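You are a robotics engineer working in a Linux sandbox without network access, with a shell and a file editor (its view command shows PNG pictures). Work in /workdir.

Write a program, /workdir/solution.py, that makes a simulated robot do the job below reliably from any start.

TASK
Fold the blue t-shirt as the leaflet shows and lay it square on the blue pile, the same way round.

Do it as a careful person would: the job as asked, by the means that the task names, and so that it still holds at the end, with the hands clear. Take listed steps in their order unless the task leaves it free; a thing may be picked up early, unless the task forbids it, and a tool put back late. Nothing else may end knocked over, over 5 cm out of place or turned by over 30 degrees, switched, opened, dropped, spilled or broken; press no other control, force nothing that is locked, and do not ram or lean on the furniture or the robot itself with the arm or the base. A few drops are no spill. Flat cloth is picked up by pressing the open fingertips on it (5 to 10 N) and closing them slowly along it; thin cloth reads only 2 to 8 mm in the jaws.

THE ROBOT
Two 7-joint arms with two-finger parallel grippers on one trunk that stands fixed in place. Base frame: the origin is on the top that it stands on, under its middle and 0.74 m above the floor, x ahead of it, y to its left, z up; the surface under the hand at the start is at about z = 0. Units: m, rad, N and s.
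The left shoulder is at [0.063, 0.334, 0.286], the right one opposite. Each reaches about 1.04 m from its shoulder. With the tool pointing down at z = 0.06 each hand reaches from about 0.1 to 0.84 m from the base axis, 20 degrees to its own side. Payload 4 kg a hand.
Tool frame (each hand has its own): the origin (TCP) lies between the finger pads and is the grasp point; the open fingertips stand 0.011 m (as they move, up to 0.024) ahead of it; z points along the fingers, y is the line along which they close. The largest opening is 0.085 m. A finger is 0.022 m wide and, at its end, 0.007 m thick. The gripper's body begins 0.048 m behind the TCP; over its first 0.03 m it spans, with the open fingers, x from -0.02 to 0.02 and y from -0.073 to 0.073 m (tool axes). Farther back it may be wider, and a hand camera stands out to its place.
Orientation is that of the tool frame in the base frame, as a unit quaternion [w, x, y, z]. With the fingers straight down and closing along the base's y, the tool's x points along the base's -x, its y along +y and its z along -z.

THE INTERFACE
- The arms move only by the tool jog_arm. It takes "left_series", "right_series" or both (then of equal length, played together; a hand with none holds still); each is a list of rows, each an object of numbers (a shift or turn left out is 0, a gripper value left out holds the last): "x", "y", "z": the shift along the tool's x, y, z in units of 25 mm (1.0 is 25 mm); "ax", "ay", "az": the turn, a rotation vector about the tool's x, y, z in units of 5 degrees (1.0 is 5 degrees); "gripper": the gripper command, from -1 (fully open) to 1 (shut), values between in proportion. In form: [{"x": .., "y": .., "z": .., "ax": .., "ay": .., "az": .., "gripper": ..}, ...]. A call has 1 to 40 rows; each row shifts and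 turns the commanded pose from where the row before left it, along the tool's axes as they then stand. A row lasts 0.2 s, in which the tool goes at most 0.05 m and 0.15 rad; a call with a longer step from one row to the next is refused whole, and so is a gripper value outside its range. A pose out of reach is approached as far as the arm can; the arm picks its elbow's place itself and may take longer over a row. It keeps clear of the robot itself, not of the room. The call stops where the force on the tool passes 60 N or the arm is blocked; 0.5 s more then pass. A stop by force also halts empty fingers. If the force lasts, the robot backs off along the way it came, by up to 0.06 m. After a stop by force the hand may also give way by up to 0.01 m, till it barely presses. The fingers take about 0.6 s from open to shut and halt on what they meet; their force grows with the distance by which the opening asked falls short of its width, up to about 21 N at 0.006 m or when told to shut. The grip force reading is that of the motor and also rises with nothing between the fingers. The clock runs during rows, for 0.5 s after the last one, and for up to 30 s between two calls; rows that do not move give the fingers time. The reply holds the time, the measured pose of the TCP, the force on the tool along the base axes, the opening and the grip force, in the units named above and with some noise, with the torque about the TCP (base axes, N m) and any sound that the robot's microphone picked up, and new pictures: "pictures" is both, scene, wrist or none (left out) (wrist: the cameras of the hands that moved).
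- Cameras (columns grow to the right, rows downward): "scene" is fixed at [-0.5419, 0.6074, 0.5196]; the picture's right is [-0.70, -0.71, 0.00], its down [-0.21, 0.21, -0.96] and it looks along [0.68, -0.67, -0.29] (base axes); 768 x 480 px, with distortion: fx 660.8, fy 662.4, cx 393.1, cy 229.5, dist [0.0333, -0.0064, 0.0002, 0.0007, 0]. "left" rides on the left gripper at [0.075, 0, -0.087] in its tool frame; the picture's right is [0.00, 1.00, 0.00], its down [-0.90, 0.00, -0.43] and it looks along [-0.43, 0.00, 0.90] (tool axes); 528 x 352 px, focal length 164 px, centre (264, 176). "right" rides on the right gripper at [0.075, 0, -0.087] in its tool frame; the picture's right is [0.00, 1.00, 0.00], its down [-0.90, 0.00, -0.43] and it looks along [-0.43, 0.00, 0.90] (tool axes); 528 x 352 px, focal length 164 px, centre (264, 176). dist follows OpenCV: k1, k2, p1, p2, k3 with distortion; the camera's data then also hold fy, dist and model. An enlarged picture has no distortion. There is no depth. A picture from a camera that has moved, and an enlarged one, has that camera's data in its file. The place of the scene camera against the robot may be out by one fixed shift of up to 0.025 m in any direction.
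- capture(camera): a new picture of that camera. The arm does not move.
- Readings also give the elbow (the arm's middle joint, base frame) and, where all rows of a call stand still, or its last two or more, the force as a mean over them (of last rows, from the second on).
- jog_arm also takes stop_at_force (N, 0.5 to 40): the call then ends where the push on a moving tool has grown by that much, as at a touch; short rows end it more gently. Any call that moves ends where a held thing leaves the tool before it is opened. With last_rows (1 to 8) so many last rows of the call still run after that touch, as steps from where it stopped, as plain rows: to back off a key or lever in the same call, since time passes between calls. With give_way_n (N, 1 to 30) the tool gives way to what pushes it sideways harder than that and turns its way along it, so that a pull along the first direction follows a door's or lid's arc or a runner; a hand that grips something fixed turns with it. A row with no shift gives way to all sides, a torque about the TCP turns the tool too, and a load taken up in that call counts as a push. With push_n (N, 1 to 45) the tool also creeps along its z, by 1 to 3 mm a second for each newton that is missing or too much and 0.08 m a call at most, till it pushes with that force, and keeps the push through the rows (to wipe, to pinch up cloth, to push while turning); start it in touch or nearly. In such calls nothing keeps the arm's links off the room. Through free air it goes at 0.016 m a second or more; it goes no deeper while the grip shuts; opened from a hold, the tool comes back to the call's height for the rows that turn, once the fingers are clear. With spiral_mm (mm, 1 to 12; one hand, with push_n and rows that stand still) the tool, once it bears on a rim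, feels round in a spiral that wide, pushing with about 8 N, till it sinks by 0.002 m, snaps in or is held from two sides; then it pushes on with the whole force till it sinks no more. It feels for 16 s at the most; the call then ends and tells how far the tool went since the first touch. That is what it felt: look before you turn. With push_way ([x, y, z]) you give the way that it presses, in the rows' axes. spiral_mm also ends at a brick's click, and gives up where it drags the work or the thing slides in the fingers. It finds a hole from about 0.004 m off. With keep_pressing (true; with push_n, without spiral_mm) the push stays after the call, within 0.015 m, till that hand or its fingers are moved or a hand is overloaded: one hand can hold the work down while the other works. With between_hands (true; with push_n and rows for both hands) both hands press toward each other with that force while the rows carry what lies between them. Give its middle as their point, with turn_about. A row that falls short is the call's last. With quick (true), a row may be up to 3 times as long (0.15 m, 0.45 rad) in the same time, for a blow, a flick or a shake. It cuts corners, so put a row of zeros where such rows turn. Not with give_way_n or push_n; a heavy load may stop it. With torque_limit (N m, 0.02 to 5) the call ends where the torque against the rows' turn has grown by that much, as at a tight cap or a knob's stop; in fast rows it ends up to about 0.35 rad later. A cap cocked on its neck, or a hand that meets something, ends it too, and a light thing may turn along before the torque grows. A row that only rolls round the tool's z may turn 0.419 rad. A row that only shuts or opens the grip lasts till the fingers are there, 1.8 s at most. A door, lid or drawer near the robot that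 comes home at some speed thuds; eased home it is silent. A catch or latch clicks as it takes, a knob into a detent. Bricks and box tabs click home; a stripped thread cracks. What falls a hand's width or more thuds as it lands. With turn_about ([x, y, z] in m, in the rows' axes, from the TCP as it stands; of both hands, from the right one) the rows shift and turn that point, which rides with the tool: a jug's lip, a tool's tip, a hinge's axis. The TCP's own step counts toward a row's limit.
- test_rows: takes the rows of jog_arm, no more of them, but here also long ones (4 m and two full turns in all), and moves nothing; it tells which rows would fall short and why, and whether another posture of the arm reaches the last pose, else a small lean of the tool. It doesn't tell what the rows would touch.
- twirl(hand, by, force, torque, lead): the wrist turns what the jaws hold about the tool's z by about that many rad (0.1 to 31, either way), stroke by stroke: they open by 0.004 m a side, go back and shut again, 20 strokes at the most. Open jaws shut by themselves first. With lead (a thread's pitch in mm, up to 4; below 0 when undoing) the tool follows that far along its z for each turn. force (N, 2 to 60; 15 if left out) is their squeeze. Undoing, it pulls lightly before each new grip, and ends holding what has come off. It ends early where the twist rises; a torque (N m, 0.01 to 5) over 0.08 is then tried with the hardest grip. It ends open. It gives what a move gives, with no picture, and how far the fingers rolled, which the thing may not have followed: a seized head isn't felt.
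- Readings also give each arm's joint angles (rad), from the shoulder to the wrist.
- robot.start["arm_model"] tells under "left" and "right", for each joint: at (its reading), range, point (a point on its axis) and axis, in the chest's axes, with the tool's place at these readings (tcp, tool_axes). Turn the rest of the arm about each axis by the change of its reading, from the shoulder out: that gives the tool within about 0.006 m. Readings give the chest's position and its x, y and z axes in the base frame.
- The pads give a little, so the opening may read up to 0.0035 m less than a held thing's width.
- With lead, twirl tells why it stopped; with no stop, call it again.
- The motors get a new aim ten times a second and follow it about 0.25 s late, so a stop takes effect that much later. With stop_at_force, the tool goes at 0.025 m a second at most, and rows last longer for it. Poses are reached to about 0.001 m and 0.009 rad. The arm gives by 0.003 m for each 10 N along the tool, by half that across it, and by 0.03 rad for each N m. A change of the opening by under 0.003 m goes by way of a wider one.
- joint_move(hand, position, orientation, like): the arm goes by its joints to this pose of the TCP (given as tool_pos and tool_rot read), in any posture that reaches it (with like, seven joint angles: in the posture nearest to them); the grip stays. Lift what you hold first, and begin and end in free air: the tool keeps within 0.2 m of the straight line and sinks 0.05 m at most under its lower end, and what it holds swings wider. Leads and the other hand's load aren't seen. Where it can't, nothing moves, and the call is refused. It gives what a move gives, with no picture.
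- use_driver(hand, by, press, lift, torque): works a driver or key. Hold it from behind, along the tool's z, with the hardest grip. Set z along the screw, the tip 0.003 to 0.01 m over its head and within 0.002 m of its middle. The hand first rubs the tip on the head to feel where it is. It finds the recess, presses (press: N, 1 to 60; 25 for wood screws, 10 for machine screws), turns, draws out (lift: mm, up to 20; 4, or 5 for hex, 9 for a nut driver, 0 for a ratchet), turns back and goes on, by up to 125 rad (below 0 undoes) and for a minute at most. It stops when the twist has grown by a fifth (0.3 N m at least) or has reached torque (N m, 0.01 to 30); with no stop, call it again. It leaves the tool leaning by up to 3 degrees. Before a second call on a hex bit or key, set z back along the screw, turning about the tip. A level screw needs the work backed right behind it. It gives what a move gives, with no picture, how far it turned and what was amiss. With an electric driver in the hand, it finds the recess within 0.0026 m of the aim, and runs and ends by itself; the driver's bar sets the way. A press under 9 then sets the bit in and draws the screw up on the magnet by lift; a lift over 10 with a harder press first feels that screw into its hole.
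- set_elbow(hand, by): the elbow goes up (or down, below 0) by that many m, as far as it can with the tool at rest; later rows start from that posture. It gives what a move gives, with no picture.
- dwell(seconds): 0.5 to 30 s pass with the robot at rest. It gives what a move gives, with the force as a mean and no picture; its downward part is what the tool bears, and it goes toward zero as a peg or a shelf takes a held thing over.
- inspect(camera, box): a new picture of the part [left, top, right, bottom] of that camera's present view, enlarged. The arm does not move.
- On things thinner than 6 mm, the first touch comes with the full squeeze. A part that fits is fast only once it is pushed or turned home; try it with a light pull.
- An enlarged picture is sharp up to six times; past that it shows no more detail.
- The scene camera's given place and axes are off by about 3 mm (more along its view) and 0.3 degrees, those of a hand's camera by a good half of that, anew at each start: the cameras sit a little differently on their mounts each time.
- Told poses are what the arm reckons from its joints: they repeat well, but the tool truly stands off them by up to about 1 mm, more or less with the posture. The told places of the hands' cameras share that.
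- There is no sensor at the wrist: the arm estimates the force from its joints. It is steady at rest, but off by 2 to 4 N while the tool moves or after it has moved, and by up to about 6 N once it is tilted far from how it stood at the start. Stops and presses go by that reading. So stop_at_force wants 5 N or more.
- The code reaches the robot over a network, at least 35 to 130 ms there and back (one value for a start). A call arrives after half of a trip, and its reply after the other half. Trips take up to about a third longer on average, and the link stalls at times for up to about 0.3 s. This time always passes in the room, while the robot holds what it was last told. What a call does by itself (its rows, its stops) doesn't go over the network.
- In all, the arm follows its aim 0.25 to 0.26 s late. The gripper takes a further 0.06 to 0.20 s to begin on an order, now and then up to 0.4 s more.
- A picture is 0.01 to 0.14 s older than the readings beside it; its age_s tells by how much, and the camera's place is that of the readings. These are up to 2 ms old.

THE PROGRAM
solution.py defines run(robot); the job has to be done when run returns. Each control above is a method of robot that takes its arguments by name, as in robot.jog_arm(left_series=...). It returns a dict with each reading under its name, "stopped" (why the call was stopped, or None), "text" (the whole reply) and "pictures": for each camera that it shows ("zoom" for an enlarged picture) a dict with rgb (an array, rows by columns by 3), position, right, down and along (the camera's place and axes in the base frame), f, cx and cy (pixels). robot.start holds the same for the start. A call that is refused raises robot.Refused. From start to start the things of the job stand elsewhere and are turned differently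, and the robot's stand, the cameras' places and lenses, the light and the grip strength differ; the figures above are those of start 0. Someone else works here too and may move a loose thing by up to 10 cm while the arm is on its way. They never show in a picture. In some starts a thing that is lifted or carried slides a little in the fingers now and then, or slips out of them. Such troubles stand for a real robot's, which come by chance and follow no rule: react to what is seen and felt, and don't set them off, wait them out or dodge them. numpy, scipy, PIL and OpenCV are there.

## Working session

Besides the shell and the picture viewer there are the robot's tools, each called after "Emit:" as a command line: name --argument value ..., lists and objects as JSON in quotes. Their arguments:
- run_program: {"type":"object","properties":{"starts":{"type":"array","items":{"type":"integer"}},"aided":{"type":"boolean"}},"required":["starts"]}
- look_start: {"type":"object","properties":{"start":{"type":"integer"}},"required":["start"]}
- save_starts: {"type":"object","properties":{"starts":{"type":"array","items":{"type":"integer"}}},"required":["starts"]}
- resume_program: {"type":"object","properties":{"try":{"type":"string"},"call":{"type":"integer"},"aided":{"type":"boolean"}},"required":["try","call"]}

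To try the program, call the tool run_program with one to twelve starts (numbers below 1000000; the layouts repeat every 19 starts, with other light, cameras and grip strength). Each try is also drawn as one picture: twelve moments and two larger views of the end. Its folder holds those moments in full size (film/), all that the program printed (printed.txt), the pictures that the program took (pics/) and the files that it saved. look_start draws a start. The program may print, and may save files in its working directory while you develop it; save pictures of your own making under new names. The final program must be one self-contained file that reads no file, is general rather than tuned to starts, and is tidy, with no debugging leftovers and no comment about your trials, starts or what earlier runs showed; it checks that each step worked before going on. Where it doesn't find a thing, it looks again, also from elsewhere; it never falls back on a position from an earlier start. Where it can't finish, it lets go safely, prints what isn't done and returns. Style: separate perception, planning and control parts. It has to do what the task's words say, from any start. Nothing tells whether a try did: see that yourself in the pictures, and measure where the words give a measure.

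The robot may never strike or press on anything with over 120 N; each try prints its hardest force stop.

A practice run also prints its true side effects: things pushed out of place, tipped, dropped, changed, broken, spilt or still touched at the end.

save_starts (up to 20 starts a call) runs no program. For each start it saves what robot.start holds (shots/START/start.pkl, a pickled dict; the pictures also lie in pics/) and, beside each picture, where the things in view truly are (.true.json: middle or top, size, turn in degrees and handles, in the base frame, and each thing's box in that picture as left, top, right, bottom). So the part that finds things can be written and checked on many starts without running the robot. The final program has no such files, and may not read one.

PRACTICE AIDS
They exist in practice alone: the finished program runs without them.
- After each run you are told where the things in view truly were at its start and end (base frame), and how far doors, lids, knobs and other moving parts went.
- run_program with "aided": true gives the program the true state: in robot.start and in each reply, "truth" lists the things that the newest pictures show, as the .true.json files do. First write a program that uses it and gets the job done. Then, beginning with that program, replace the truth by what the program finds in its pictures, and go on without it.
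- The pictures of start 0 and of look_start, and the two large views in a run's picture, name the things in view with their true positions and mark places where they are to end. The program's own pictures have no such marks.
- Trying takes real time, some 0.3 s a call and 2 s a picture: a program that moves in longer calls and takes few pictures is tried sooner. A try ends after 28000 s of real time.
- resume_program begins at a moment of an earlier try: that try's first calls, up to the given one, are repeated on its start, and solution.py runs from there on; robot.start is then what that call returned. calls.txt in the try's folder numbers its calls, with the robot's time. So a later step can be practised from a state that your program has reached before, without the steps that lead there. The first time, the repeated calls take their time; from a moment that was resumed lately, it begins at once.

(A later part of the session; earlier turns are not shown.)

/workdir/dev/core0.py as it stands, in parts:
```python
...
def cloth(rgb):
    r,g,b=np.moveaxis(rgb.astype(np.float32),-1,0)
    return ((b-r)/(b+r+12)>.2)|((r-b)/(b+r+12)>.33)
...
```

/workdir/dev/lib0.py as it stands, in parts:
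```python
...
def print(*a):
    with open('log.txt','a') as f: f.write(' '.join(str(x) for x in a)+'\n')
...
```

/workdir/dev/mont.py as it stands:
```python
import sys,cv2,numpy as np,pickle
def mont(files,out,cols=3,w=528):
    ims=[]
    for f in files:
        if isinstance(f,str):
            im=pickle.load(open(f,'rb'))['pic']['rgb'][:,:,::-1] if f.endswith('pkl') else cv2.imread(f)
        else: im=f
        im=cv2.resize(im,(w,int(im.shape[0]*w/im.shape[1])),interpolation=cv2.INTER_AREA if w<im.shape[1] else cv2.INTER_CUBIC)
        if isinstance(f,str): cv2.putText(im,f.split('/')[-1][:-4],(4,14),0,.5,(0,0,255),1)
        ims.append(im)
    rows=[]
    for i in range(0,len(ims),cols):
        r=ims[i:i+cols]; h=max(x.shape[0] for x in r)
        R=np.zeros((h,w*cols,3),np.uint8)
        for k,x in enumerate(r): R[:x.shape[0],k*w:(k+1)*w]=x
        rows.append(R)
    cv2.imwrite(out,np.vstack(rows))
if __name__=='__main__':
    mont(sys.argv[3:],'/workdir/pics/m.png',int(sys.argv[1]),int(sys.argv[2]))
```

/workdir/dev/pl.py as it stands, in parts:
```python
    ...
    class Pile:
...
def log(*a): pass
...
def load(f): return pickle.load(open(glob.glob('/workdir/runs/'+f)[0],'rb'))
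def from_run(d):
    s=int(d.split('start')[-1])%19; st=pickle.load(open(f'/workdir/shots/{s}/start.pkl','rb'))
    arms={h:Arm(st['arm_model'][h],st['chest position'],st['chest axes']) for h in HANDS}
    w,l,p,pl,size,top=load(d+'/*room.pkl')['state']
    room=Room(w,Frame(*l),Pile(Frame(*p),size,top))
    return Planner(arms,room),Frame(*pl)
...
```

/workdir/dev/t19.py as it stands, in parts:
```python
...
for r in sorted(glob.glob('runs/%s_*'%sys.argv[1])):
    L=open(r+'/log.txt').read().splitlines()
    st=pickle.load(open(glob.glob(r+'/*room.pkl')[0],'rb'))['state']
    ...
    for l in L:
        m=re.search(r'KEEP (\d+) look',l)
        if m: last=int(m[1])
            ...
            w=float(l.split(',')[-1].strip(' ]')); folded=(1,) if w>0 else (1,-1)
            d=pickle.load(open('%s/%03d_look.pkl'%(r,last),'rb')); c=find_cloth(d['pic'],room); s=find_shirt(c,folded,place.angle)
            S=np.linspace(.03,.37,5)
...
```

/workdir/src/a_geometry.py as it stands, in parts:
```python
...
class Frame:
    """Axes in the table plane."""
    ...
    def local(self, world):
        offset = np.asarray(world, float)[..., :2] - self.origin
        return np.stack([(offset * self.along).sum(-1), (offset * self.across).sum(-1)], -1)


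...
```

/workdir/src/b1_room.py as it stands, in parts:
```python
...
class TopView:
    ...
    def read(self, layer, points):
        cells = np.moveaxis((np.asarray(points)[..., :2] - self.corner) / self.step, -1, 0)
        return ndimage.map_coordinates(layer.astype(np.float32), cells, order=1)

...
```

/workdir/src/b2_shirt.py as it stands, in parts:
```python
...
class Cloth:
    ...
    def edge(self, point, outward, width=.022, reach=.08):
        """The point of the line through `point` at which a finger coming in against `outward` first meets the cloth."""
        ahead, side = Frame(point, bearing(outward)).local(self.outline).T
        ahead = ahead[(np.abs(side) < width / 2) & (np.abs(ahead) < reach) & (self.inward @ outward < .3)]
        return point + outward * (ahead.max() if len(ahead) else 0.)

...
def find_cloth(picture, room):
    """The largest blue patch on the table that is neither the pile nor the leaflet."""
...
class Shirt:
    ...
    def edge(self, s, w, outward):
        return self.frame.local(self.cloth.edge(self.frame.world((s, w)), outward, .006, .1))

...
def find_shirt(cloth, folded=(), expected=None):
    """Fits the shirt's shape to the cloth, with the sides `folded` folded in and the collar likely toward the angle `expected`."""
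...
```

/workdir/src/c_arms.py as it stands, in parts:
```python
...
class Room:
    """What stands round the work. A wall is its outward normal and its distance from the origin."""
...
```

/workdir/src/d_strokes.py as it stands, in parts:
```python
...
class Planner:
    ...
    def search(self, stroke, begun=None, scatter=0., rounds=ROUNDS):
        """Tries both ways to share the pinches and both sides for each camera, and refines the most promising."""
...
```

```bash
cd /workdir && cat src/a_geometry.py src/b1_room.py src/c_arms.py; cat dev/build.py
```

```text
"""Fold a crumpled t-shirt as the leaflet shows and lay it square on the pile.

Perception turns hand-camera pictures into top views of the table and finds the walls, the leaflet, the pile and the
shirt in them. Planning fits two-handed strokes to the arms and the room. Control plays them. The job at the end of the
file takes the leaflet's steps in turn and looks at the result of each.

Units are m, rad and s, in the base frame. A place on the shirt is (s, w): s runs from the hem to the collar and w across,
from the middle line.
"""
import contextlib
import functools
import heapq
import itertools
import math
from dataclasses import dataclass, field

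import cv2
import numpy as np
from scipy import ndimage
from scipy.spatial import cKDTree
from scipy.spatial.transform import Rotation

# ======================================================================================================================
# Geometry
# ======================================================================================================================

HANDS = ('left', 'right')
OTHER = {'left': 'right', 'right': 'left'}
DEG = math.pi / 180
UP = np.array([0., 0., 1.])


def length(v):
    return np.sqrt(np.einsum('...i,...i', v, v))


def unit(v):
    v = np.asarray(v, float)
    return v / np.maximum(length(v), 1e-9)[..., None]


def heading(angle):
    return np.stack([np.cos(angle), np.sin(angle)], -1)


def bearing(v):
    return np.arctan2(v[..., 1], v[..., 0])


def left_of(v):
    return np.stack([-v[..., 1], v[..., 0]], -1)


def wrap(angle, period=2 * math.pi):
    return (angle + period / 2) % period - period / 2


def raised(xy, z):
    """Points of the table plane, put at height z."""
    xy = np.asarray(xy, float)
    return np.stack(np.broadcast_arrays(xy[..., 0], xy[..., 1], z), -1)


def turn(vector):
    """Rotation matrices of rotation vectors."""
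    vector = np.asarray(vector, float)
    return Rotation.from_rotvec(vector.reshape(-1, 3)).as_matrix().reshape(vector.shape + (3,))


def tool_frame(yaw, lean=(0., 0.)):
    """Fingers down, the camera on the side `yaw`, the wrist leant over by the angle and toward the side of `lean`."""
    side = heading(yaw)
    x, y = raised(side, 0.), raised(-left_of(side), 0.)
    return turn(raised(left_of(np.asarray(lean, float)), 0.)) @ np.stack([x, y, np.broadcast_to(-UP, x.shape)], -1)


@dataclass
class Frame:
    """Axes in the table plane."""
    origin: np.ndarray
    angle: float

    @property
    def along(self):
        return heading(self.angle)

    @property
    def across(self):
        return left_of(self.along)

    def world(self, local):
        local = np.asarray(local, float)
        return self.origin + local[..., :1] * self.along + local[..., 1:2] * self.across

    def local(self, world):
        offset = np.asarray(world, float)[..., :2] - self.origin
        return np.stack([(offset * self.along).sum(-1), (offset * self.across).sum(-1)], -1)


def area(ring):
    """The area of a closed polygon, positive if it runs counter-clockwise."""
    return (left_of(ring) * np.roll(ring, -1, 0)).sum() / 2


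def resampled(ring, step):
    """Evenly spaced points on a closed polygon."""
    ring = np.vstack([ring, ring[:1]])
    run = np.r_[0, np.cumsum(length(np.diff(ring, axis=0)))]
    marks = np.linspace(0, run[-1], max(int(run[-1] / step), 8), endpoint=False)
    return np.stack([np.interp(marks, run, ring[:, k]) for k in (0, 1)], -1)


HALF_SHIRT = np.array([(0, .155), (.255, .155), (.24, .18), (.296, .225), (.385, .14), (.416, .056), (.432, .044), (.426, .02)])
SHIRT = np.vstack([HALF_SHIRT * (1, -1), HALF_SHIRT[::-1]])
SHIRT_SPOTS = np.vstack([resampled(SHIRT, .05), list(itertools.product(np.arange(.06, .4, .075), (-.08, 0, .08)))])
SHIRT_LENGTH, HEM_WIDTH, COLLAR_WIDTH, NECK_TO_SUN = .432, .31, .09, .11
LEAFLET_SIZE = (.193, .42, .265)
LEAFLET_LEAN = 28 * DEG


def half_width(s):
    """Where the sides are folded. The strip tapers toward the hem, so that the hem half lies hidden in the folded shirt."""
    return .084 + .043 * s


# ======================================================================================================================
# Perception: pictures and the room
# ======================================================================================================================

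# The blue figures on the leaflet's card: from where to where up the card, and from where to where to its left.
LEAFLET_FIGURES = ((.146, .231, .12, .176), (.2, .226, .106, .192), (.146, .231, .03, .067), (.189, .231, -.07, -.034),
                   (.172, .231, -.17, -.134))
SUN_RADIUS = .022


def project(picture, points):
    offset = np.asarray(points, float) - picture['position']
    depth = np.maximum(offset @ picture['along'], 1e-4)
    return np.stack([picture['cx'] + picture['f'] * (offset @ picture['right']) / depth,
                     picture['cy'] + picture['f'] * (offset @ picture['down']) / depth], -1)


def sample(picture, layer, points):
    """A layer of a picture, read at a 2-D array of points of the room; zero outside the picture."""
    pixels = np.clip(project(picture, points) - .5, -9, 9999).astype(np.float32)
    return cv2.remap(layer, pixels[..., 0], pixels[..., 1], cv2.INTER_LINEAR)


def colour_layers(picture):
    """How blue and how bright each pixel is against the table's white, and a layer of ones."""
    rgb = cv2.GaussianBlur(picture['rgb'].astype(np.float32), (0, 0), .6)
    palest = rgb.min(-1)
    white = np.median(rgb[palest >= np.percentile(palest, 85)], axis=0)
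    rgb *= np.clip(white.mean() / white, .85, 1.18)
    red, blue = rgb[..., 0], rgb[..., 2]
    return np.dstack([(blue - red) / (blue + red + 12), rgb.mean(-1) / white.mean(), np.ones_like(red)])


class TopView:
    """A picture laid flat on a level plane, as a square of half width `reach` round `centre`."""

    def __init__(self, picture, centre, reach, height=.004, step=.0015):
        self.picture, self.height, self.step = picture, height, step
        self.corner = np.asarray(centre, float) - reach
        count = int(2 * reach / step) + 1
        self.points = self.corner + step * np.stack(np.indices((count, count)), -1)
        self.blue, self.light, seen = cv2.split(sample(picture, colour_layers(picture), raised(self.points, height)))
        self.yellow = self.blue < -.33
        self.cloth = (self.blue > .17) & (self.light > .06)
        self.seen = seen > .999
        self.known = self.seen & ~ndimage.binary_dilation(~self.cloth & (self.light < .36), iterations=2)

    def read(self, layer, points):
        cells = np.moveaxis((np.asarray(points)[..., :2] - self.corner) / self.step, -1, 0)
        return ndimage.map_coordinates(layer.astype(np.float32), cells, order=1)

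    def rings(self, mask, least_area):
        """The counter-clockwise outlines of a mask's patches."""
        found = cv2.findContours(mask.astype(np.uint8), cv2.RETR_EXTERNAL, cv2.CHAIN_APPROX_NONE)[0]
        rings = [self.corner + self.step * ring[:, 0, ::-1] for ring in found]
        return [ring if area(ring) > 0 else ring[::-1] for ring in rings if abs(area(ring)) > least_area]

    def inside(self, ring):
        cells = np.round((ring - self.corner) / self.step).astype(np.int32)[:, ::-1]
        return cv2.fillPoly(np.zeros(self.cloth.shape, np.uint8), [cells], 1) > 0

    def garments(self):
        return self.rings(ndimage.binary_closing(self.cloth | self.yellow, iterations=2), .008)

    def find_print(self, region):
        """The share of the printed sun that shows in a region, and the frame at the sun that points to the collar."""
        labels, count = ndimage.label(ndimage.binary_opening(self.yellow & region, iterations=2))
        if not count:
            return 0., None
        yellow = self.points[labels == 1 + np.argmax(np.bincount(labels.ravel())[1:])]
        sun, showing = yellow.mean(0), len(yellow) * self.step ** 2 / (math.pi * SUN_RADIUS ** 2)
        letters = self.points[ndimage.binary_erosion(region, iterations=3) & (self.blue < .25)]
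        letters = letters[np.abs(length(letters - sun) - .062) < .023]
        if len(letters) * self.step ** 2 < 1e-4:
            return showing, None
        frame = Frame(sun, bearing(sun - letters.mean(0)))
        row = frame.local(letters)
        row = row[np.abs(row[:, 0] - np.median(row[:, 0])) < .018]
        if np.ptp(row[:, 1]) > .07:
            frame.angle -= np.polyfit(row[:, 1], row[:, 0], 1)[0]
        return showing, frame


@dataclass
class Pile:
    """Folded shirts: the frame's first axis points to the collar, and the size is along its axes."""
    frame: Frame
    size: np.ndarray
    top: float
    sun: np.ndarray = None


def box_round(ring, angle):
    """The frame and size of the smallest rectangle round an outline, with its first axis nearest to `angle`."""
    turned = cv2.minAreaRect(ring.astype(np.float32))[2] * DEG
    frame = Frame(np.zeros(2), angle + wrap(turned - angle, math.pi / 2))
    local = frame.local(ring)
    return Frame(frame.world((local.max(0) + local.min(0)) / 2), frame.angle), np.ptp(local, axis=0)


def find_pile(picture, top=.06):
    """The most rectangular blue patch with a whole sun on it, taken to lie at the height `top`."""
    view = TopView(picture, picture['position'][:2], .6, top)
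    piles = []
    for ring in view.garments():
        showing, printed = view.find_print(view.inside(ring))
        if not printed or not .5 < showing < 1.6:
            continue
        frame, size = box_round(ring, printed.angle)
        if size.min() > .15 and size.max() < .32 and area(ring) > .8 * size.prod():
            piles.append((area(ring) / size.prod(), Pile(frame, size, top, printed.origin)))
    return max(piles, key=lambda pile: pile[0])[1] if piles else None


def pile_height(sightings):
    """The height at which the rays to the pile's sun meet, from pairs of a picture and the pile found in it."""
    eyes = np.array([picture['position'] for picture, _ in sightings])
    rays = unit(np.array([raised(pile.sun, pile.top) for _, pile in sightings]) - eyes)
    across = np.eye(3) - rays[:, :, None] * rays[:, None]
    return np.linalg.solve(across.sum(0), (across @ eyes[..., None]).sum(0))[2, 0]


def find_leaflet(pictures):
    """The frame at the middle of the leaflet's front edge, facing its back, that best explains the blue figures."""
    up, side = (grid.ravel() for grid in np.meshgrid(np.arange(.13, .255, .0125), np.arange(-.195, .21, .0125)))
    figure = np.any([(up > a) & (up < b) & (side > c) & (side < d) for a, b, c, d in LEAFLET_FIGURES], axis=0)
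    card = np.stack([up * math.sin(LEAFLET_LEAN), side], -1)
    layers = []
    for picture in pictures:
        blue, light, _ = cv2.split(colour_layers(picture))
        layers.append(np.dstack([blue > .17, (np.abs(blue) < .17) & (light > .45)]).astype(np.float32))

    def scores(poses, every):
        frames = Frame(poses[:, None, :2], poses[:, 2:])
        points, inked = raised(frames.world(card[::every]), up[::every] * math.cos(LEAFLET_LEAN)), figure[::every]
        total = 0
        for picture, layer in zip(pictures, layers):
            blue, white = np.moveaxis(sample(picture, layer, points), -1, 0)
            total += (blue - white)[:, inked].mean(1) - 2 * blue[:, ~inked].mean(1)
        return total

    poses = np.array(list(itertools.product(np.arange(.15, .85, .02), np.arange(-.8, .6, .02), np.arange(-80, 81, 8) * DEG)))
    poses = poses[np.argsort(np.concatenate([scores(part, 5) for part in np.array_split(poses, 20)]))[-40:]]
    random = np.random.default_rng(0)
    for spread in (.012, .008, .005, .003, .002):
        poses = np.vstack([poses, poses.repeat(12, 0) + random.normal(0, spread, (12 * len(poses), 3)) * (1, 1, 5)])
        found = scores(poses, 1)
        poses = poses[np.argsort(found)[-30:]]
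    log('leaflet', poses[-1], found.max())  #D
    return Frame(poses[-1, :2], poses[-1, 2]) if found.max() > .8 else None


def find_walls(pictures, leaflet):
    """The lines at which the table gives way to shade behind the leaflet and past its far end: outward normals and offsets."""
    points, slopes = [], []
    for picture in pictures:
        view = TopView(picture, (.3, -.2), .9, 0., .004)
        shade = np.log(ndimage.gaussian_filter(view.light, .8) + .02)
        slope = np.stack(np.gradient(shade), -1)
        plain = ndimage.binary_erosion(view.known & ~view.cloth, iterations=3) & (length(slope) > .008)
        eye, cells = leaflet.local(picture['position']), leaflet.local(view.points)
        share = cells[..., 0] / (cells[..., 0] - eye[0] + picture['position'][2] * math.tan(LEAFLET_LEAN))
        on_card = np.abs(cells[..., 1] + share * (eye[1] - cells[..., 1])) < LEAFLET_SIZE[1] / 2 + .015
        plain &= ~(on_card & (np.abs(share * picture['position'][2] / LEAFLET_SIZE[2] - .5) < .58))
        points.append(view.points[plain])
        slopes.append(slope[plain] / np.maximum(length(slope[plain]), .05)[:, None])
    points, slopes = np.vstack(points), np.vstack(slopes)
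    feet = leaflet.world([(back, side * LEAFLET_SIZE[1] / 2) for back in (0, LEAFLET_SIZE[0]) for side in (-1, 1)])

    def strongest_edge(angles):
        edges = []
        for normal in heading(angles):
            weights = np.maximum(-slopes @ normal - 2 * np.abs(slopes @ left_of(normal)), 0)
            nearest = (feet @ normal).max() - .03
            votes, marks = np.histogram(points @ normal, np.arange(nearest, nearest + .3, .004), weights=weights)
            votes = ndimage.gaussian_filter1d(votes, 1.5)
            edges.append((votes.max(), normal, marks[votes.argmax()]))
        log('wall', *max(edges, key=lambda edge: edge[0]))  #D
        return max(edges, key=lambda edge: edge[0])[1:]

    back = strongest_edge(leaflet.angle + np.arange(-30, 30, .5) * DEG)
    far_end = np.sign(leaflet.origin @ left_of(back[0])) * math.pi / 2
    return [back, strongest_edge(bearing(back[0]) + far_end + np.zeros(1))]


# ======================================================================================================================
# Planning: the arms and the room
# ======================================================================================================================

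TIP = .024
FINGER_WIDTH, FINGER_THICKNESS = .022, .007
# Spheres that cover a hand and its wrist: x, y, z in the tool frame, and the radius.
HAND_SPHERES = np.array([
    (0, 0, .005, .018), (0, .025, -.03, .022), (0, -.025, -.03, .022), (0, .048, -.068, .022), (0, -.048, -.068, .022),
    (0, 0, -.11, .045), (.08, 0, -.102, .025), (-.035, 0, -.106, .027), (.058, .026, -.156, .024),
    (.058, -.026, -.156, .024), (0, 0, -.16, .04), (0, 0, -.21, .04), (0, 0, -.26, .045), (0, 0, -.31, .058)])
# Spheres that cover an arm: their shares of the shoulder, the elbow and the wrist, the offset along the elbow's axis, the radius.
LINK_SPHERES = np.array([
    (.6, .4, 0, 0, .053), (.5, .5, 0, 0, .05), (.38, .62, 0, 0, .05), (.26, .74, 0, 0, .053), (.14, .86, 0, 0, .06),
    (0, 1, 0, .033, .057), (0, 1, 0, -.033, .057), (0, .84, .16, 0, .061), (0, .7, .3, 0, .055), (0, .56, .44, 0, .05),
    (0, .42, .58, 0, .047), (0, .28, .72, 0, .046), (0, .14, .86, 0, .048)])
RADII = np.r_[HAND_SPHERES[:, 3], LINK_SPHERES[:, 4]]
# The robot picks its elbow's place itself, so the links may stray this far from their planned places.
STRAY = np.r_[np.zeros(len(HAND_SPHERES)), .025 * LINK_SPHERES[:, 1]]
# Nearer than this to a joint's stop, the robot swings its elbow away.
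JOINT_MARGINS = np.array([.35, .15, .35, .08, .35, .1, .35])
COLUMNS = np.array([(.06, .33), (.06, -.33)])
# The robot's fixed parts as capsules (end, end, radius): the mast with its foot, bracket and head, and the arms' columns.
TRUNK = [((0, 0, 0), (0, 0, .09), .053), ((.045, 0, .1), (-.12, 0, .1), .035), ((-.005, 0, .13), (-.26, 0, .8), .037),
         ((-.12, 0, .8), (-.27, 0, .8), .07), *[((x, y, 0), (x, y, .2), .05) for x, y in COLUMNS.tolist()],
         *[((x, y, .25), (x, y, .295), .072) for x, y in COLUMNS.tolist()]]
# Where the hands wait. From there the left camera overlooks the table in front of the robot.
REST = {'left': (np.array([.32, -.045, .48]), tool_frame(0.)),
        'right': (np.array([.34, -.52, .45]), tool_frame(0., (-10 * DEG, 0.)))}


def about(axis, angle):
    return turn(np.asarray(angle)[..., None] * np.asarray(axis, float))


class Arm:
    """Kinematics of one arm, for whole batches of postures."""

    def __init__(self, model, chest, chest_axes):
        chest_axes = np.array(chest_axes)
        self.at = np.array(model['at'])
        self.low, self.high = np.array(model['range']).T
        points = np.array(chest) + np.array(model['point'] + [model['tcp']]) @ chest_axes
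        self.base, self.links = points[0], np.diff(points, axis=0)
        self.axes = unit(np.array(model['axis']) @ chest_axes)
        self.tool = Rotation.from_matrix((np.array(model['tool_axes']) @ chest_axes).T).as_matrix()
        self.skews = np.array([np.cross(np.eye(3), axis) for axis in self.axes])
        joints, axes, self.upright_tool = (part[0] for part in self.frames(np.zeros((1, 7))))
        self.signs = np.sign(axes.sum(1))
        self.shoulder = raised(self.base, joints[1, 2])
        self.upper, self.fore, self.hand = np.diff(joints[[1, 3, 5, 7], 2])

    def frames(self, q):
        """The joints' places followed by the TCP, the joints' axes, and the tool's rotation."""
        change = (q - self.at)[:, :, None, None]
        turns = np.eye(3) + np.sin(change) * self.skews + (1 - np.cos(change)) * (self.skews @ self.skews)
        joints, axes = np.empty((len(q), 8, 3)), np.empty((len(q), 7, 3))
        joints[:, 0], rotation = self.base, np.eye(3)
        for i in range(7):
            rotation = rotation @ turns[:, i]
            axes[:, i] = rotation @ self.axes[i]
            joints[:, i + 1] = joints[:, i] + rotation @ self.links[i]
        return joints, axes, rotation @ self.tool

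    def pose(self, q):
        joints, _, rotation = self.frames(q[None])
        return joints[0, 7], rotation[0]

    def step(self, q, position, rotation):
        """The least joint motion toward a pose, as the robot itself takes it."""
        joints, axes, now = self.frames(q)
        spin = rotation @ now.swapaxes(1, 2)
        spin = (spin - spin.swapaxes(1, 2))[:, [2, 0, 1], [1, 2, 0]] / 2
        error = np.concatenate([position - joints[:, 7], .3 * spin], 1)
        jacobian = np.concatenate([np.cross(axes, joints[:, 7:] - joints[:, :7]), .3 * axes], 2)
        weights = np.linalg.solve(jacobian.swapaxes(1, 2) @ jacobian + 2e-4 * np.eye(6), error[..., None])
        change = (jacobian @ weights)[..., 0]
        return q + change / np.maximum(np.abs(change).max(1, keepdims=True) / .5, 1)

    def stretch(self, position, rotation):
        """The distance from the shoulder to the wrist, as a share of the straight arm."""
        return length(position - self.hand * rotation[..., 2] - self.shoulder) / (self.upper + self.fore)

    def within_reach(self, position, rotation):
        """The pose's position, drawn toward the shoulder where the arm is too short for it."""
        line = position - self.hand * rotation[..., 2] - self.shoulder
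        return position - line * np.maximum(1 - .992 / self.stretch(position, rotation), 0)[..., None]

    def posture(self, position, rotation, swivel):
        """Joint angles for poses, with the elbow swung by `swivel` from its highest place."""
        position = self.within_reach(position, rotation)
        line = position - self.hand * rotation[..., 2] - self.shoulder
        reach, line = length(line)[:, None], unit(line)
        side = unit(np.cross(UP, line))
        out = np.cos(swivel)[:, None] * np.cross(line, side) + np.sin(swivel)[:, None] * side
        foot = (reach ** 2 + self.upper ** 2 - self.fore ** 2) / (2 * reach)
        upper = foot * line + np.sqrt(np.maximum(self.upper ** 2 - foot ** 2, 1e-6)) * out
        fore = unit(reach * line - upper)
        upper = unit(upper)
        hinge = unit(np.cross(upper, fore))
        upper_frame = np.stack([np.cross(hinge, upper), hinge, upper], -1)
        fore_frame = np.stack([np.cross(hinge, fore), hinge, fore], -1)
        q = np.column_stack([*self.ball_angles(upper_frame, 2), np.arccos((upper * fore).sum(1)),
                             *self.ball_angles(fore_frame.swapaxes(1, 2) @ rotation @ self.upright_tool.T, 0)])
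        q = q * self.signs
        for _ in range(2):
            q = self.step(q, position, rotation)
        return q

    @staticmethod
    def ball_angles(rotation, small):
        """The z-y-z angles of rotations, on the branch that keeps the angle numbered `small` away from its stops."""
        first, last = bearing(rotation[:, :, 2]), bearing(rotation[:, 2] * (-1, 1, 1))
        angles = np.array([first, np.arccos(np.clip(rotation[:, 2, 2], -1, 1)), last])
        other = np.array([wrap(first + math.pi), -angles[1], wrap(last + math.pi)])
        return np.where(np.abs(angles[small]) > 2.4, other, angles)

    def spheres(self, q):
        joints, axes, rotation = self.frames(q.reshape(-1, 7))
        hand = joints[:, 7:] + HAND_SPHERES[:, :3] @ rotation.swapaxes(1, 2)
        centres = np.concatenate([hand, LINK_SPHERES[:, :4] @ np.hstack([joints[:, [1, 3, 5]], axes[:, 3:4]])], 1)
        return centres.reshape(q.shape[:-1] + (-1, 3)).astype(np.float32)

    def room_in_joints(self, q):
        return np.minimum(q - self.low, self.high - q)


def outside(*faces):
    """The signed distance from a box-like body, given the signed distances from its faces."""
    faces = np.stack(np.broadcast_arrays(*faces))
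    return np.sqrt((np.maximum(faces, 0) ** 2).sum(0)) + np.minimum(faces.max(0), 0)


def between(first, second):
    """The least gap between the spheres of two arms."""
    squares = (first ** 2).sum(-1)[..., None] + (second ** 2).sum(-1)[..., None, :] - 2 * first @ second.swapaxes(-1, -2)
    return (np.sqrt(np.maximum(squares, 0)) - (RADII[:, None] + RADII).astype(np.float32)).min((-1, -2))


@dataclass
class Room:
    """What stands round the work. A wall is its outward normal and its distance from the origin."""
    walls: list = field(default_factory=list)
    leaflet: Frame = None
    pile: 'Pile' = None

    def distances(self, points):
        """The distance of the points from each obstacle, with the obstacles along the first axis."""
        x, y, z = (np.ascontiguousarray(points[..., k]) for k in range(3))
        found = []
        for start, end, radius in TRUNK:
            dx, dy, dz = x - start[0], y - start[1], z - start[2]
            run, rise = end[0] - start[0], end[2] - start[2]
            share = np.clip((dx * run + dz * rise) / (run ** 2 + rise ** 2), 0, 1)
            found.append(np.sqrt((dx - share * run) ** 2 + dy ** 2 + (dz - share * rise) ** 2) - radius)
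        found = [np.min(found, 0)] + [offset - x * normal[0] - y * normal[1] for normal, offset in self.walls]
        if self.leaflet:
            depth, width, height = LEAFLET_SIZE
            back, side = np.moveaxis(self.leaflet.local(points), -1, 0)
            front = z * math.sin(LEAFLET_LEAN) - back * math.cos(LEAFLET_LEAN)
            found.append(outside(np.maximum(front, back - depth), np.abs(side) - width / 2, z - height))
        if self.pile:
            sides = np.abs(self.pile.frame.local(points)) - self.pile.size / 2 - .005
            found.append(outside(sides[..., 0], sides[..., 1], z - self.pile.top))
        return np.array(found)

    def free_table(self, points):
        """How far points of the table are from what stands on it, and from where it may end by the robot's feet."""
        normal = self.walls[0][0]
        return np.min([self.distances(raised(points, .02)).min(0), points @ normal - (COLUMNS @ normal).min() + .04,
                       points[..., 0] + .02], 0)

    def gaps(self, centres):
        """The least gap between an arm's spheres and each obstacle, the table last."""
        gaps = self.distances(centres) - RADII
        gaps[1:] -= STRAY
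        if self.pile:
            gaps[-1, ..., 0] += .015
        table = centres[..., 1:, 2] - RADII[1:] + .012
        return np.concatenate([gaps.min(-1), table.min(-1)[None]])


class Roadmap:
    """Free postures of one arm, to be joined by straight lines of its joints. The first is its start, the second its goal."""

    def __init__(self, arm, room, known, count, clearance, random):
        def moved(postures, shifts, turns):
            joints, _, rotation = arm.frames(postures)
            position, rotation = joints[:, 7] + shifts, turn(turns) @ rotation
            postures = postures + random.normal(0, .8 * length(turns)[:, None], postures.shape)
            for _ in range(3):
                postures = arm.step(postures, arm.within_reach(position, rotation), rotation)
            return postures

        self.arm, self.room, self.clearance = arm, room, clearance
        first, second = known[random.integers(len(known), size=(2, 8 * count))]
        share = random.uniform(-1, .8, (len(first), 1)) + random.normal(0, .2, first.shape)
        spread = random.uniform(.03, .2, (len(first), 1))
        scattered = moved(first + np.clip(share, 0, 1) * (second - first), spread * random.normal(.7 * UP, 1, (len(first), 3)),
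                          1.5 * spread * random.normal(0, 1, (len(first), 3)))
        lifted = [moved(known[:2], lift * UP, np.zeros((2, 3))) for lift in (.07, .16, .3)]
        vias = np.clip(np.vstack([known[2:], *lifted, scattered]), arm.low + JOINT_MARGINS, arm.high - JOINT_MARGINS)
        self.postures = np.vstack([known[:2], vias[(self.gaps(arm.spheres(vias)) > clearance).all(0)][:count]])
        self.centres = arm.spheres(self.postures)
        self.costs = length((self.postures[:, None] - self.postures) * (1, 1, 1, 1, 1, 1, .6))
        self.costs += .5 * (self.costs > 0)
        self.lines_from = functools.cache(lambda number: self.lines(number, slice(None), 8))

    def gaps(self, centres):
        return np.concatenate([self.room.gaps(centres), [centres[..., 0, 2] - .08]])

    def stays_clear(self, gaps):
        """Whether gaps along lines stay wide, or at least about as wide as at the lines' ends."""
        return gaps.min(-1) >= np.minimum(gaps[..., [0, -1]].min(-1) - .003, .85 * self.clearance)

    def lines(self, first, others, count):
        """The arm's spheres along the lines from one posture to others, and which of the lines stay clear of the room."""
        centres = self.arm.spheres(np.linspace(self.postures[first], self.postures[others], count, axis=-2))
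        return centres, self.stays_clear(self.gaps(centres)).all(0)

    def passable(self, lines, other_arm):
        centres, clear = lines
        return clear & self.stays_clear(between(centres, other_arm))


def find_route(maps):
    """Moves of one arm at a time that take both from their starts to their goals; None if none are found soon.

    A narrow place is easier to find from within, so the search is tried from both ends.
    """
    def search(start, goal):
        queue, ways = [(0., 0., start, None, None)], {}
        while queue and goal not in ways and len(ways) < 120:
            _, cost, state, before, k = heapq.heappop(queue)
            if state in ways or before and not maps[k].passable(maps[k].lines(before[k], state[k], 50),
                                                                maps[1 - k].centres[state[1 - k]]):
                continue
            ways[state] = ways.get(before, []) + [state]
            for k, own in enumerate(maps):
                for number in np.flatnonzero(own.passable(own.lines_from(state[k]), maps[1 - k].centres[state[1 - k]])):
                    after = (state[0], number) if k else (number, state[1])
                    spent = cost + own.costs[state[k], number] + closeness[after]
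                    if after not in ways and spent < np.inf:
                        ahead = maps[0].costs[after[0], goal[0]] + maps[1].costs[after[1], goal[1]]
                        heapq.heappush(queue, (spent + 1.5 * ahead, spent, after, state, k))
        return ways.get(goal, [])

    apart = between(maps[0].centres[:, None], maps[1].centres)
    closeness = np.where(apart < min(.04, apart[0, 0], apart[1, 1]), np.inf, np.maximum(.05 - apart, 0) / .015)
    closeness[0, 0] = closeness[1, 1] = 0
    way = search((0, 0), (1, 1)) or search((1, 1), (0, 0))[::-1]
    return [(hand, own.postures[number]) for before, after in zip(way, way[1:])
            for hand, own, old, number in zip(HANDS, maps, before, after) if number != old] or None


import sys,glob,pickle
src=''.join(open(f).read() for f in sorted(glob.glob('/workdir/src/[a-y]*_*.py')))
if 'final' in sys.argv:
    src=''.join(l for l in src.splitlines(True) if not l.rstrip().endswith('#D')).rstrip()+'\n'
else:
    if '\ndef run(' not in src: src+='\ndef run(robot): pass\n'
    src+=open('/workdir/dev/shim.py').read()+'\n_MODEL=%r\n'%pickle.load(open('/workdir/shots/0/start.pkl','rb'))['arm_model']
    for f in sys.argv[1:]: src+=open(f).read()
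compile(src,'solution.py','exec')
open('/workdir/solution.py','w').write(src); print('built',len(src.splitlines()))
```

```bash
cd /workdir && python - <<'E'
import pickle,glob
for i,s in enumerate((115,116,117,119,120,121,123,124,129,131)):
    t=pickle.load(open(sorted(glob.glob('runs/037_start%d/*final.pkl'%s))[-1],'rb'))['truth']['blue t-shirt']
    print(t if i==0 else {k:v for k,v in t.items() if k not in('name','corners','own_corners','neck','centre','outline')})
E
F=$(for s in 115 117 120 121 123 129; do ls runs/037_start$s/*final.pkl | tail -1; done); python - $F <<'E'
import sys
exec(open('/workdir/dev/pl.py').read())
ims=[]
for f in sys.argv[1:]:
    im=cv2.imread(f.rsplit('/',1)[0]+'/film.png'); print(im.shape); h,w=im.shape[:2]
    ims.append(im[int(h*.58):])
cv2.imwrite('/workdir/pics/m.png',np.vstack([ims[1],ims[2]]))
E
```

```text
{'name': 'blue t-shirt', 'centre': [0.397, -0.411, 0.074], 'corners': [[0.534, -0.428, 0.082], [0.416, -0.275, 0.078], [0.273, -0.399, 0.081], [0.362, -0.537, 0.079]], 'top_z': 0.096, 'own_corners': [[0.452, -0.309, 0.072], [0.508, -0.405, 0.074], [0.455, -0.39, 0.07], [0.394, -0.386, 0.077]], 'lies_open': 0.28, 'neck': [0.484, -0.345, 0.065]}
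{'top_z': 0.097, 'lies_open': 0.28}
{'top_z': 0.103, 'lies_open': 0.28}
{'top_z': 0.099, 'lies_open': 0.28}
{'top_z': 0.1, 'lies_open': 0.27}
{'top_z': 0.103, 'lies_open': 0.27}
{'top_z': 0.098, 'lies_open': 0.28}
{'top_z': 0.1, 'lies_open': 0.28}
{'top_z': 0.098, 'lies_open': 0.27}
{'top_z': 0.096, 'lies_open': 0.29}
(1000, 1280, 3)
(1000, 1280, 3)
(1000, 1280, 3)
(1000, 1280, 3)
(1000, 1280, 3)
(1000, 1280, 3)
```

View /workdir/pics/m.png

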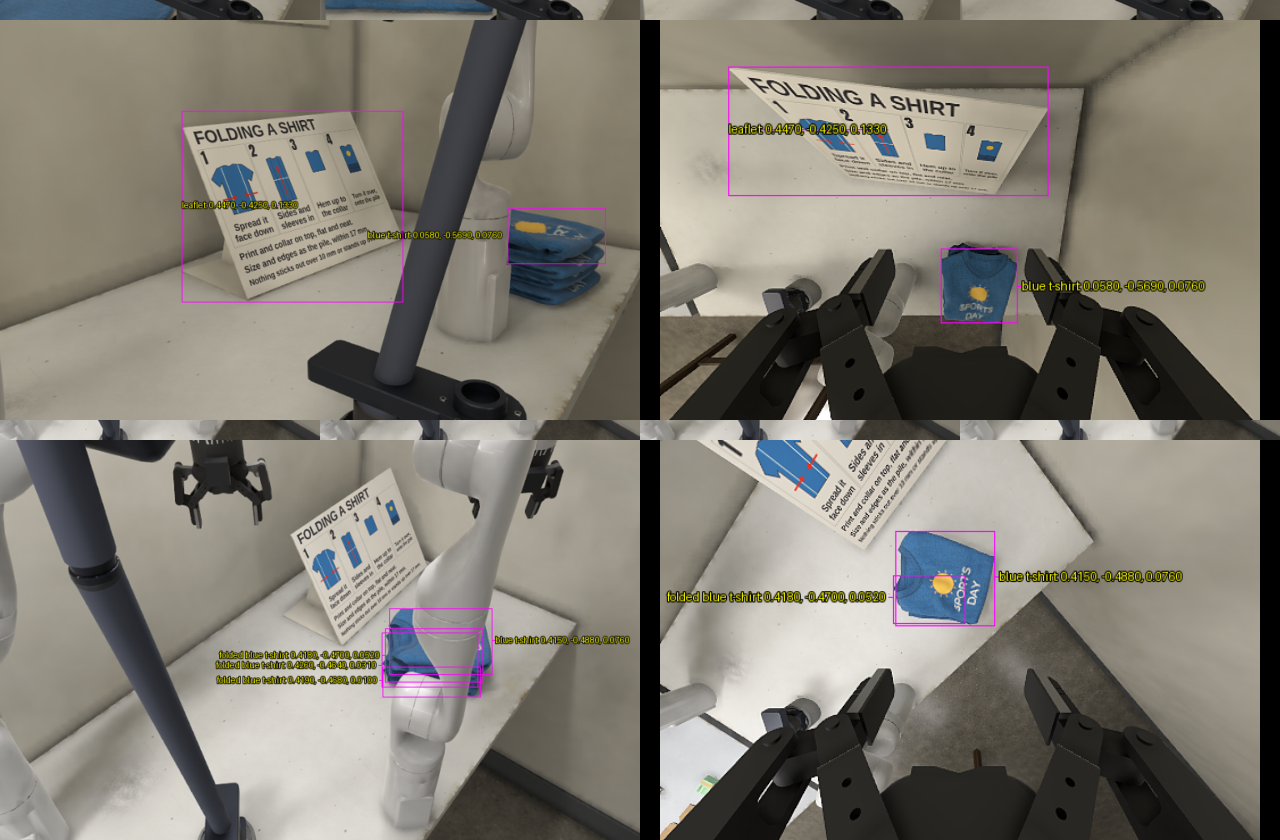

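```bash
cd /workdir && cat > dev/t20.py <<'E'
exec(open('/workdir/dev/pl.py').read())
import re
ims=[]
for r in sorted(glob.glob('runs/03[67]_*')):
    L=open(r+'/log.txt').read().splitlines()
    st=pickle.load(open(glob.glob(r+'/*room.pkl')[0],'rb'))['state']
    room=Room(); room.walls=st[0]; room.leaflet=Frame(*st[1]); room.pile=Pile(Frame(*st[2]),st[4],st[5]); place=Frame(*st[3])
    looks=[]
    for l in L:
        m=re.search(r'KEEP (\d+) look',l)
        if m: looks.append(int(m[1]))
        if 'GRIP' in l: g=l.split('GRIP')[1]
        if ' SIDE ' in l and ',' in g:
            sw=eval(l.split('SIDE')[1]); sd=1 if sw[1]>0 else -1
            def get(n,folded):
                d=pickle.load(open('%s/%03d_look.pkl'%(r,n),'rb')); c=find_cloth(d['pic'],room); return find_shirt(c,folded,place.angle)
            a=get(looks[-2],() if sd>0 else (1,)); b=get(looks[-1],(1,) if sd>0 else (1,-1))
            o=b.frame.local(b.cloth.outline); top=(sd*o[o[:,0]>.34,1]).max()
            o=a.frame.local(a.cloth.outline); tip=o[np.argmax(sd*o[:,1])]
            print(r[5:8],r[-3:],sd,[int(1000*sd*a.edge(a.length-x,sd*.17,sd*a.frame.across)[1]) for x in (.055,.085,.11)],'tip',(tip*1000).round(),g,'->',int(top*1000))
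E
python dev/t20.py
```

```text
036 102 1 [173, 187, 193] tip [285. 209.]  [0.002, 0.003] -> 84
036 102 -1 [176, 198, 206] tip [ 314. -209.]  [0.002, 0.002] -> 95
036 109 1 [175, 234, 233] tip [332. 239.]  [0.002, 0.003] -> 88
036 109 -1 [175, 186, 193] tip [ 300. -197.]  [0.002, 0.002] -> 92
036 113 1 [158, 183, 176] tip [350. 185.]  [0.003, 0.002] -> 99
036 113 -1 [179, 193, 179] tip [ 322. -194.]  [0.002, 0.002] -> 96
036 239 1 [159, 186, 201] tip [298. 209.]  [0.002, 0.002] -> 84
036 239 -1 [173, 196, 200] tip [ 336. -201.]  [0.003, 0.002] -> 93
036 t95 1 [181, 193, 195] tip [276. 201.]  [0.002, 0.004] -> 78
036 t95 -1 [165, 192, 200] tip [ 277. -213.]  [0.002, 0.002] -> 91
036 t98 1 [175, 191, 201] tip [299. 205.]  [0.002, 0.002] -> 90
036 t98 -1 [172, 207, 200] tip [ 353. -207.]  [0.002, 0.004] -> 75
036 t99 1 [157, 183, 183] tip [334. 185.]  [0.002, 0.004] -> 87
036 t99 -1 [170, 196, 211] tip [ 308. -217.]  [0.002, 0.002] -> 90
037 115 1 [190, 214, 200] tip [344. 216.]  [0.002, 0.002] -> 91
037 115 -1 [172, 205, 210] tip [ 304. -215.]  [0.002, 0.003] -> 94
037 116 1 [178, 192, 182] tip [360. 195.]  [0.002, 0.004] -> 85
037 116 -1 [162, 191, 203] tip [ 296. -213.]  [0.002, 0.004] -> 82
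037 116 1 [172, 175, 172] tip [279. 185.]  [0.002, 0.002] -> 91
037 116 -1 [173, 220, 210] tip [ 348. -221.]  [0.002, 0.003] -> 89
037 117 1 [177, 195, 195] tip [354. 196.]  [0.002, 0.004] -> 91
037 117 -1 [185, 210, 221] tip [ 332. -222.]  [0.002, 0.001] -> 108
037 119 1 [179, 187, 181] tip [364. 192.]  [0.002, 0.004] -> 90
037 119 -1 [176, 201, 208] tip [ 313. -210.]  [0.002, 0.003] -> 99
037 120 1 [169, 169, 164] tip [269. 190.]  [0.002, 0.004] -> 92
037 120 -1 [152, 188, 193] tip [ 294. -204.]  [0.002, 0.004] -> 87
037 121 1 [179, 211, 213] tip [294. 217.]  [0.002, 0.004] -> 82
037 121 -1 [173, 186, 194] tip [ 287. -205.]  [0.002, 0.002] -> 99
037 123 1 [165, 180, 184] tip [279. 191.]  [0.002, 0.002] -> 103
037 123 -1 [163, 197, 208] tip [ 315. -211.]  [0.002, 0.004] -> 94
037 124 1 [181, 194, 198] tip [270. 205.]  [0.003, 0.003] -> 92
037 124 -1 [178, 191, 199] tip [ 319. -200.]  [0.002, 0.002] -> 95
037 127 1 [134, 162, 188] tip [275. 192.]  [0.002, 0.002] -> 118
037 127 -1 [202, 194, 185] tip [ 357. -203.]  [0.002, 0.002] -> 113
037 128 1 [164, 175, 181] tip [290. 191.]  [0.002, 0.002] -> 89
037 128 -1 [163, 205, 196] tip [ 358. -207.]  [0.003, 0.004] -> 98
037 129 1 [159, 183, 183] tip [349. 184.]  [0.002, 0.004] -> 93
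037 129 -1 [160, 188, 190] tip [ 267. -199.]  [0.004, 0.004] -> 83
037 131 1 [173, 186, 178] tip [360. 188.]  [0.002, 0.003] -> 94
037 131 -1 [167, 192, 198] tip [ 294. -206.]  [0.002, 0.002] -> 91
```

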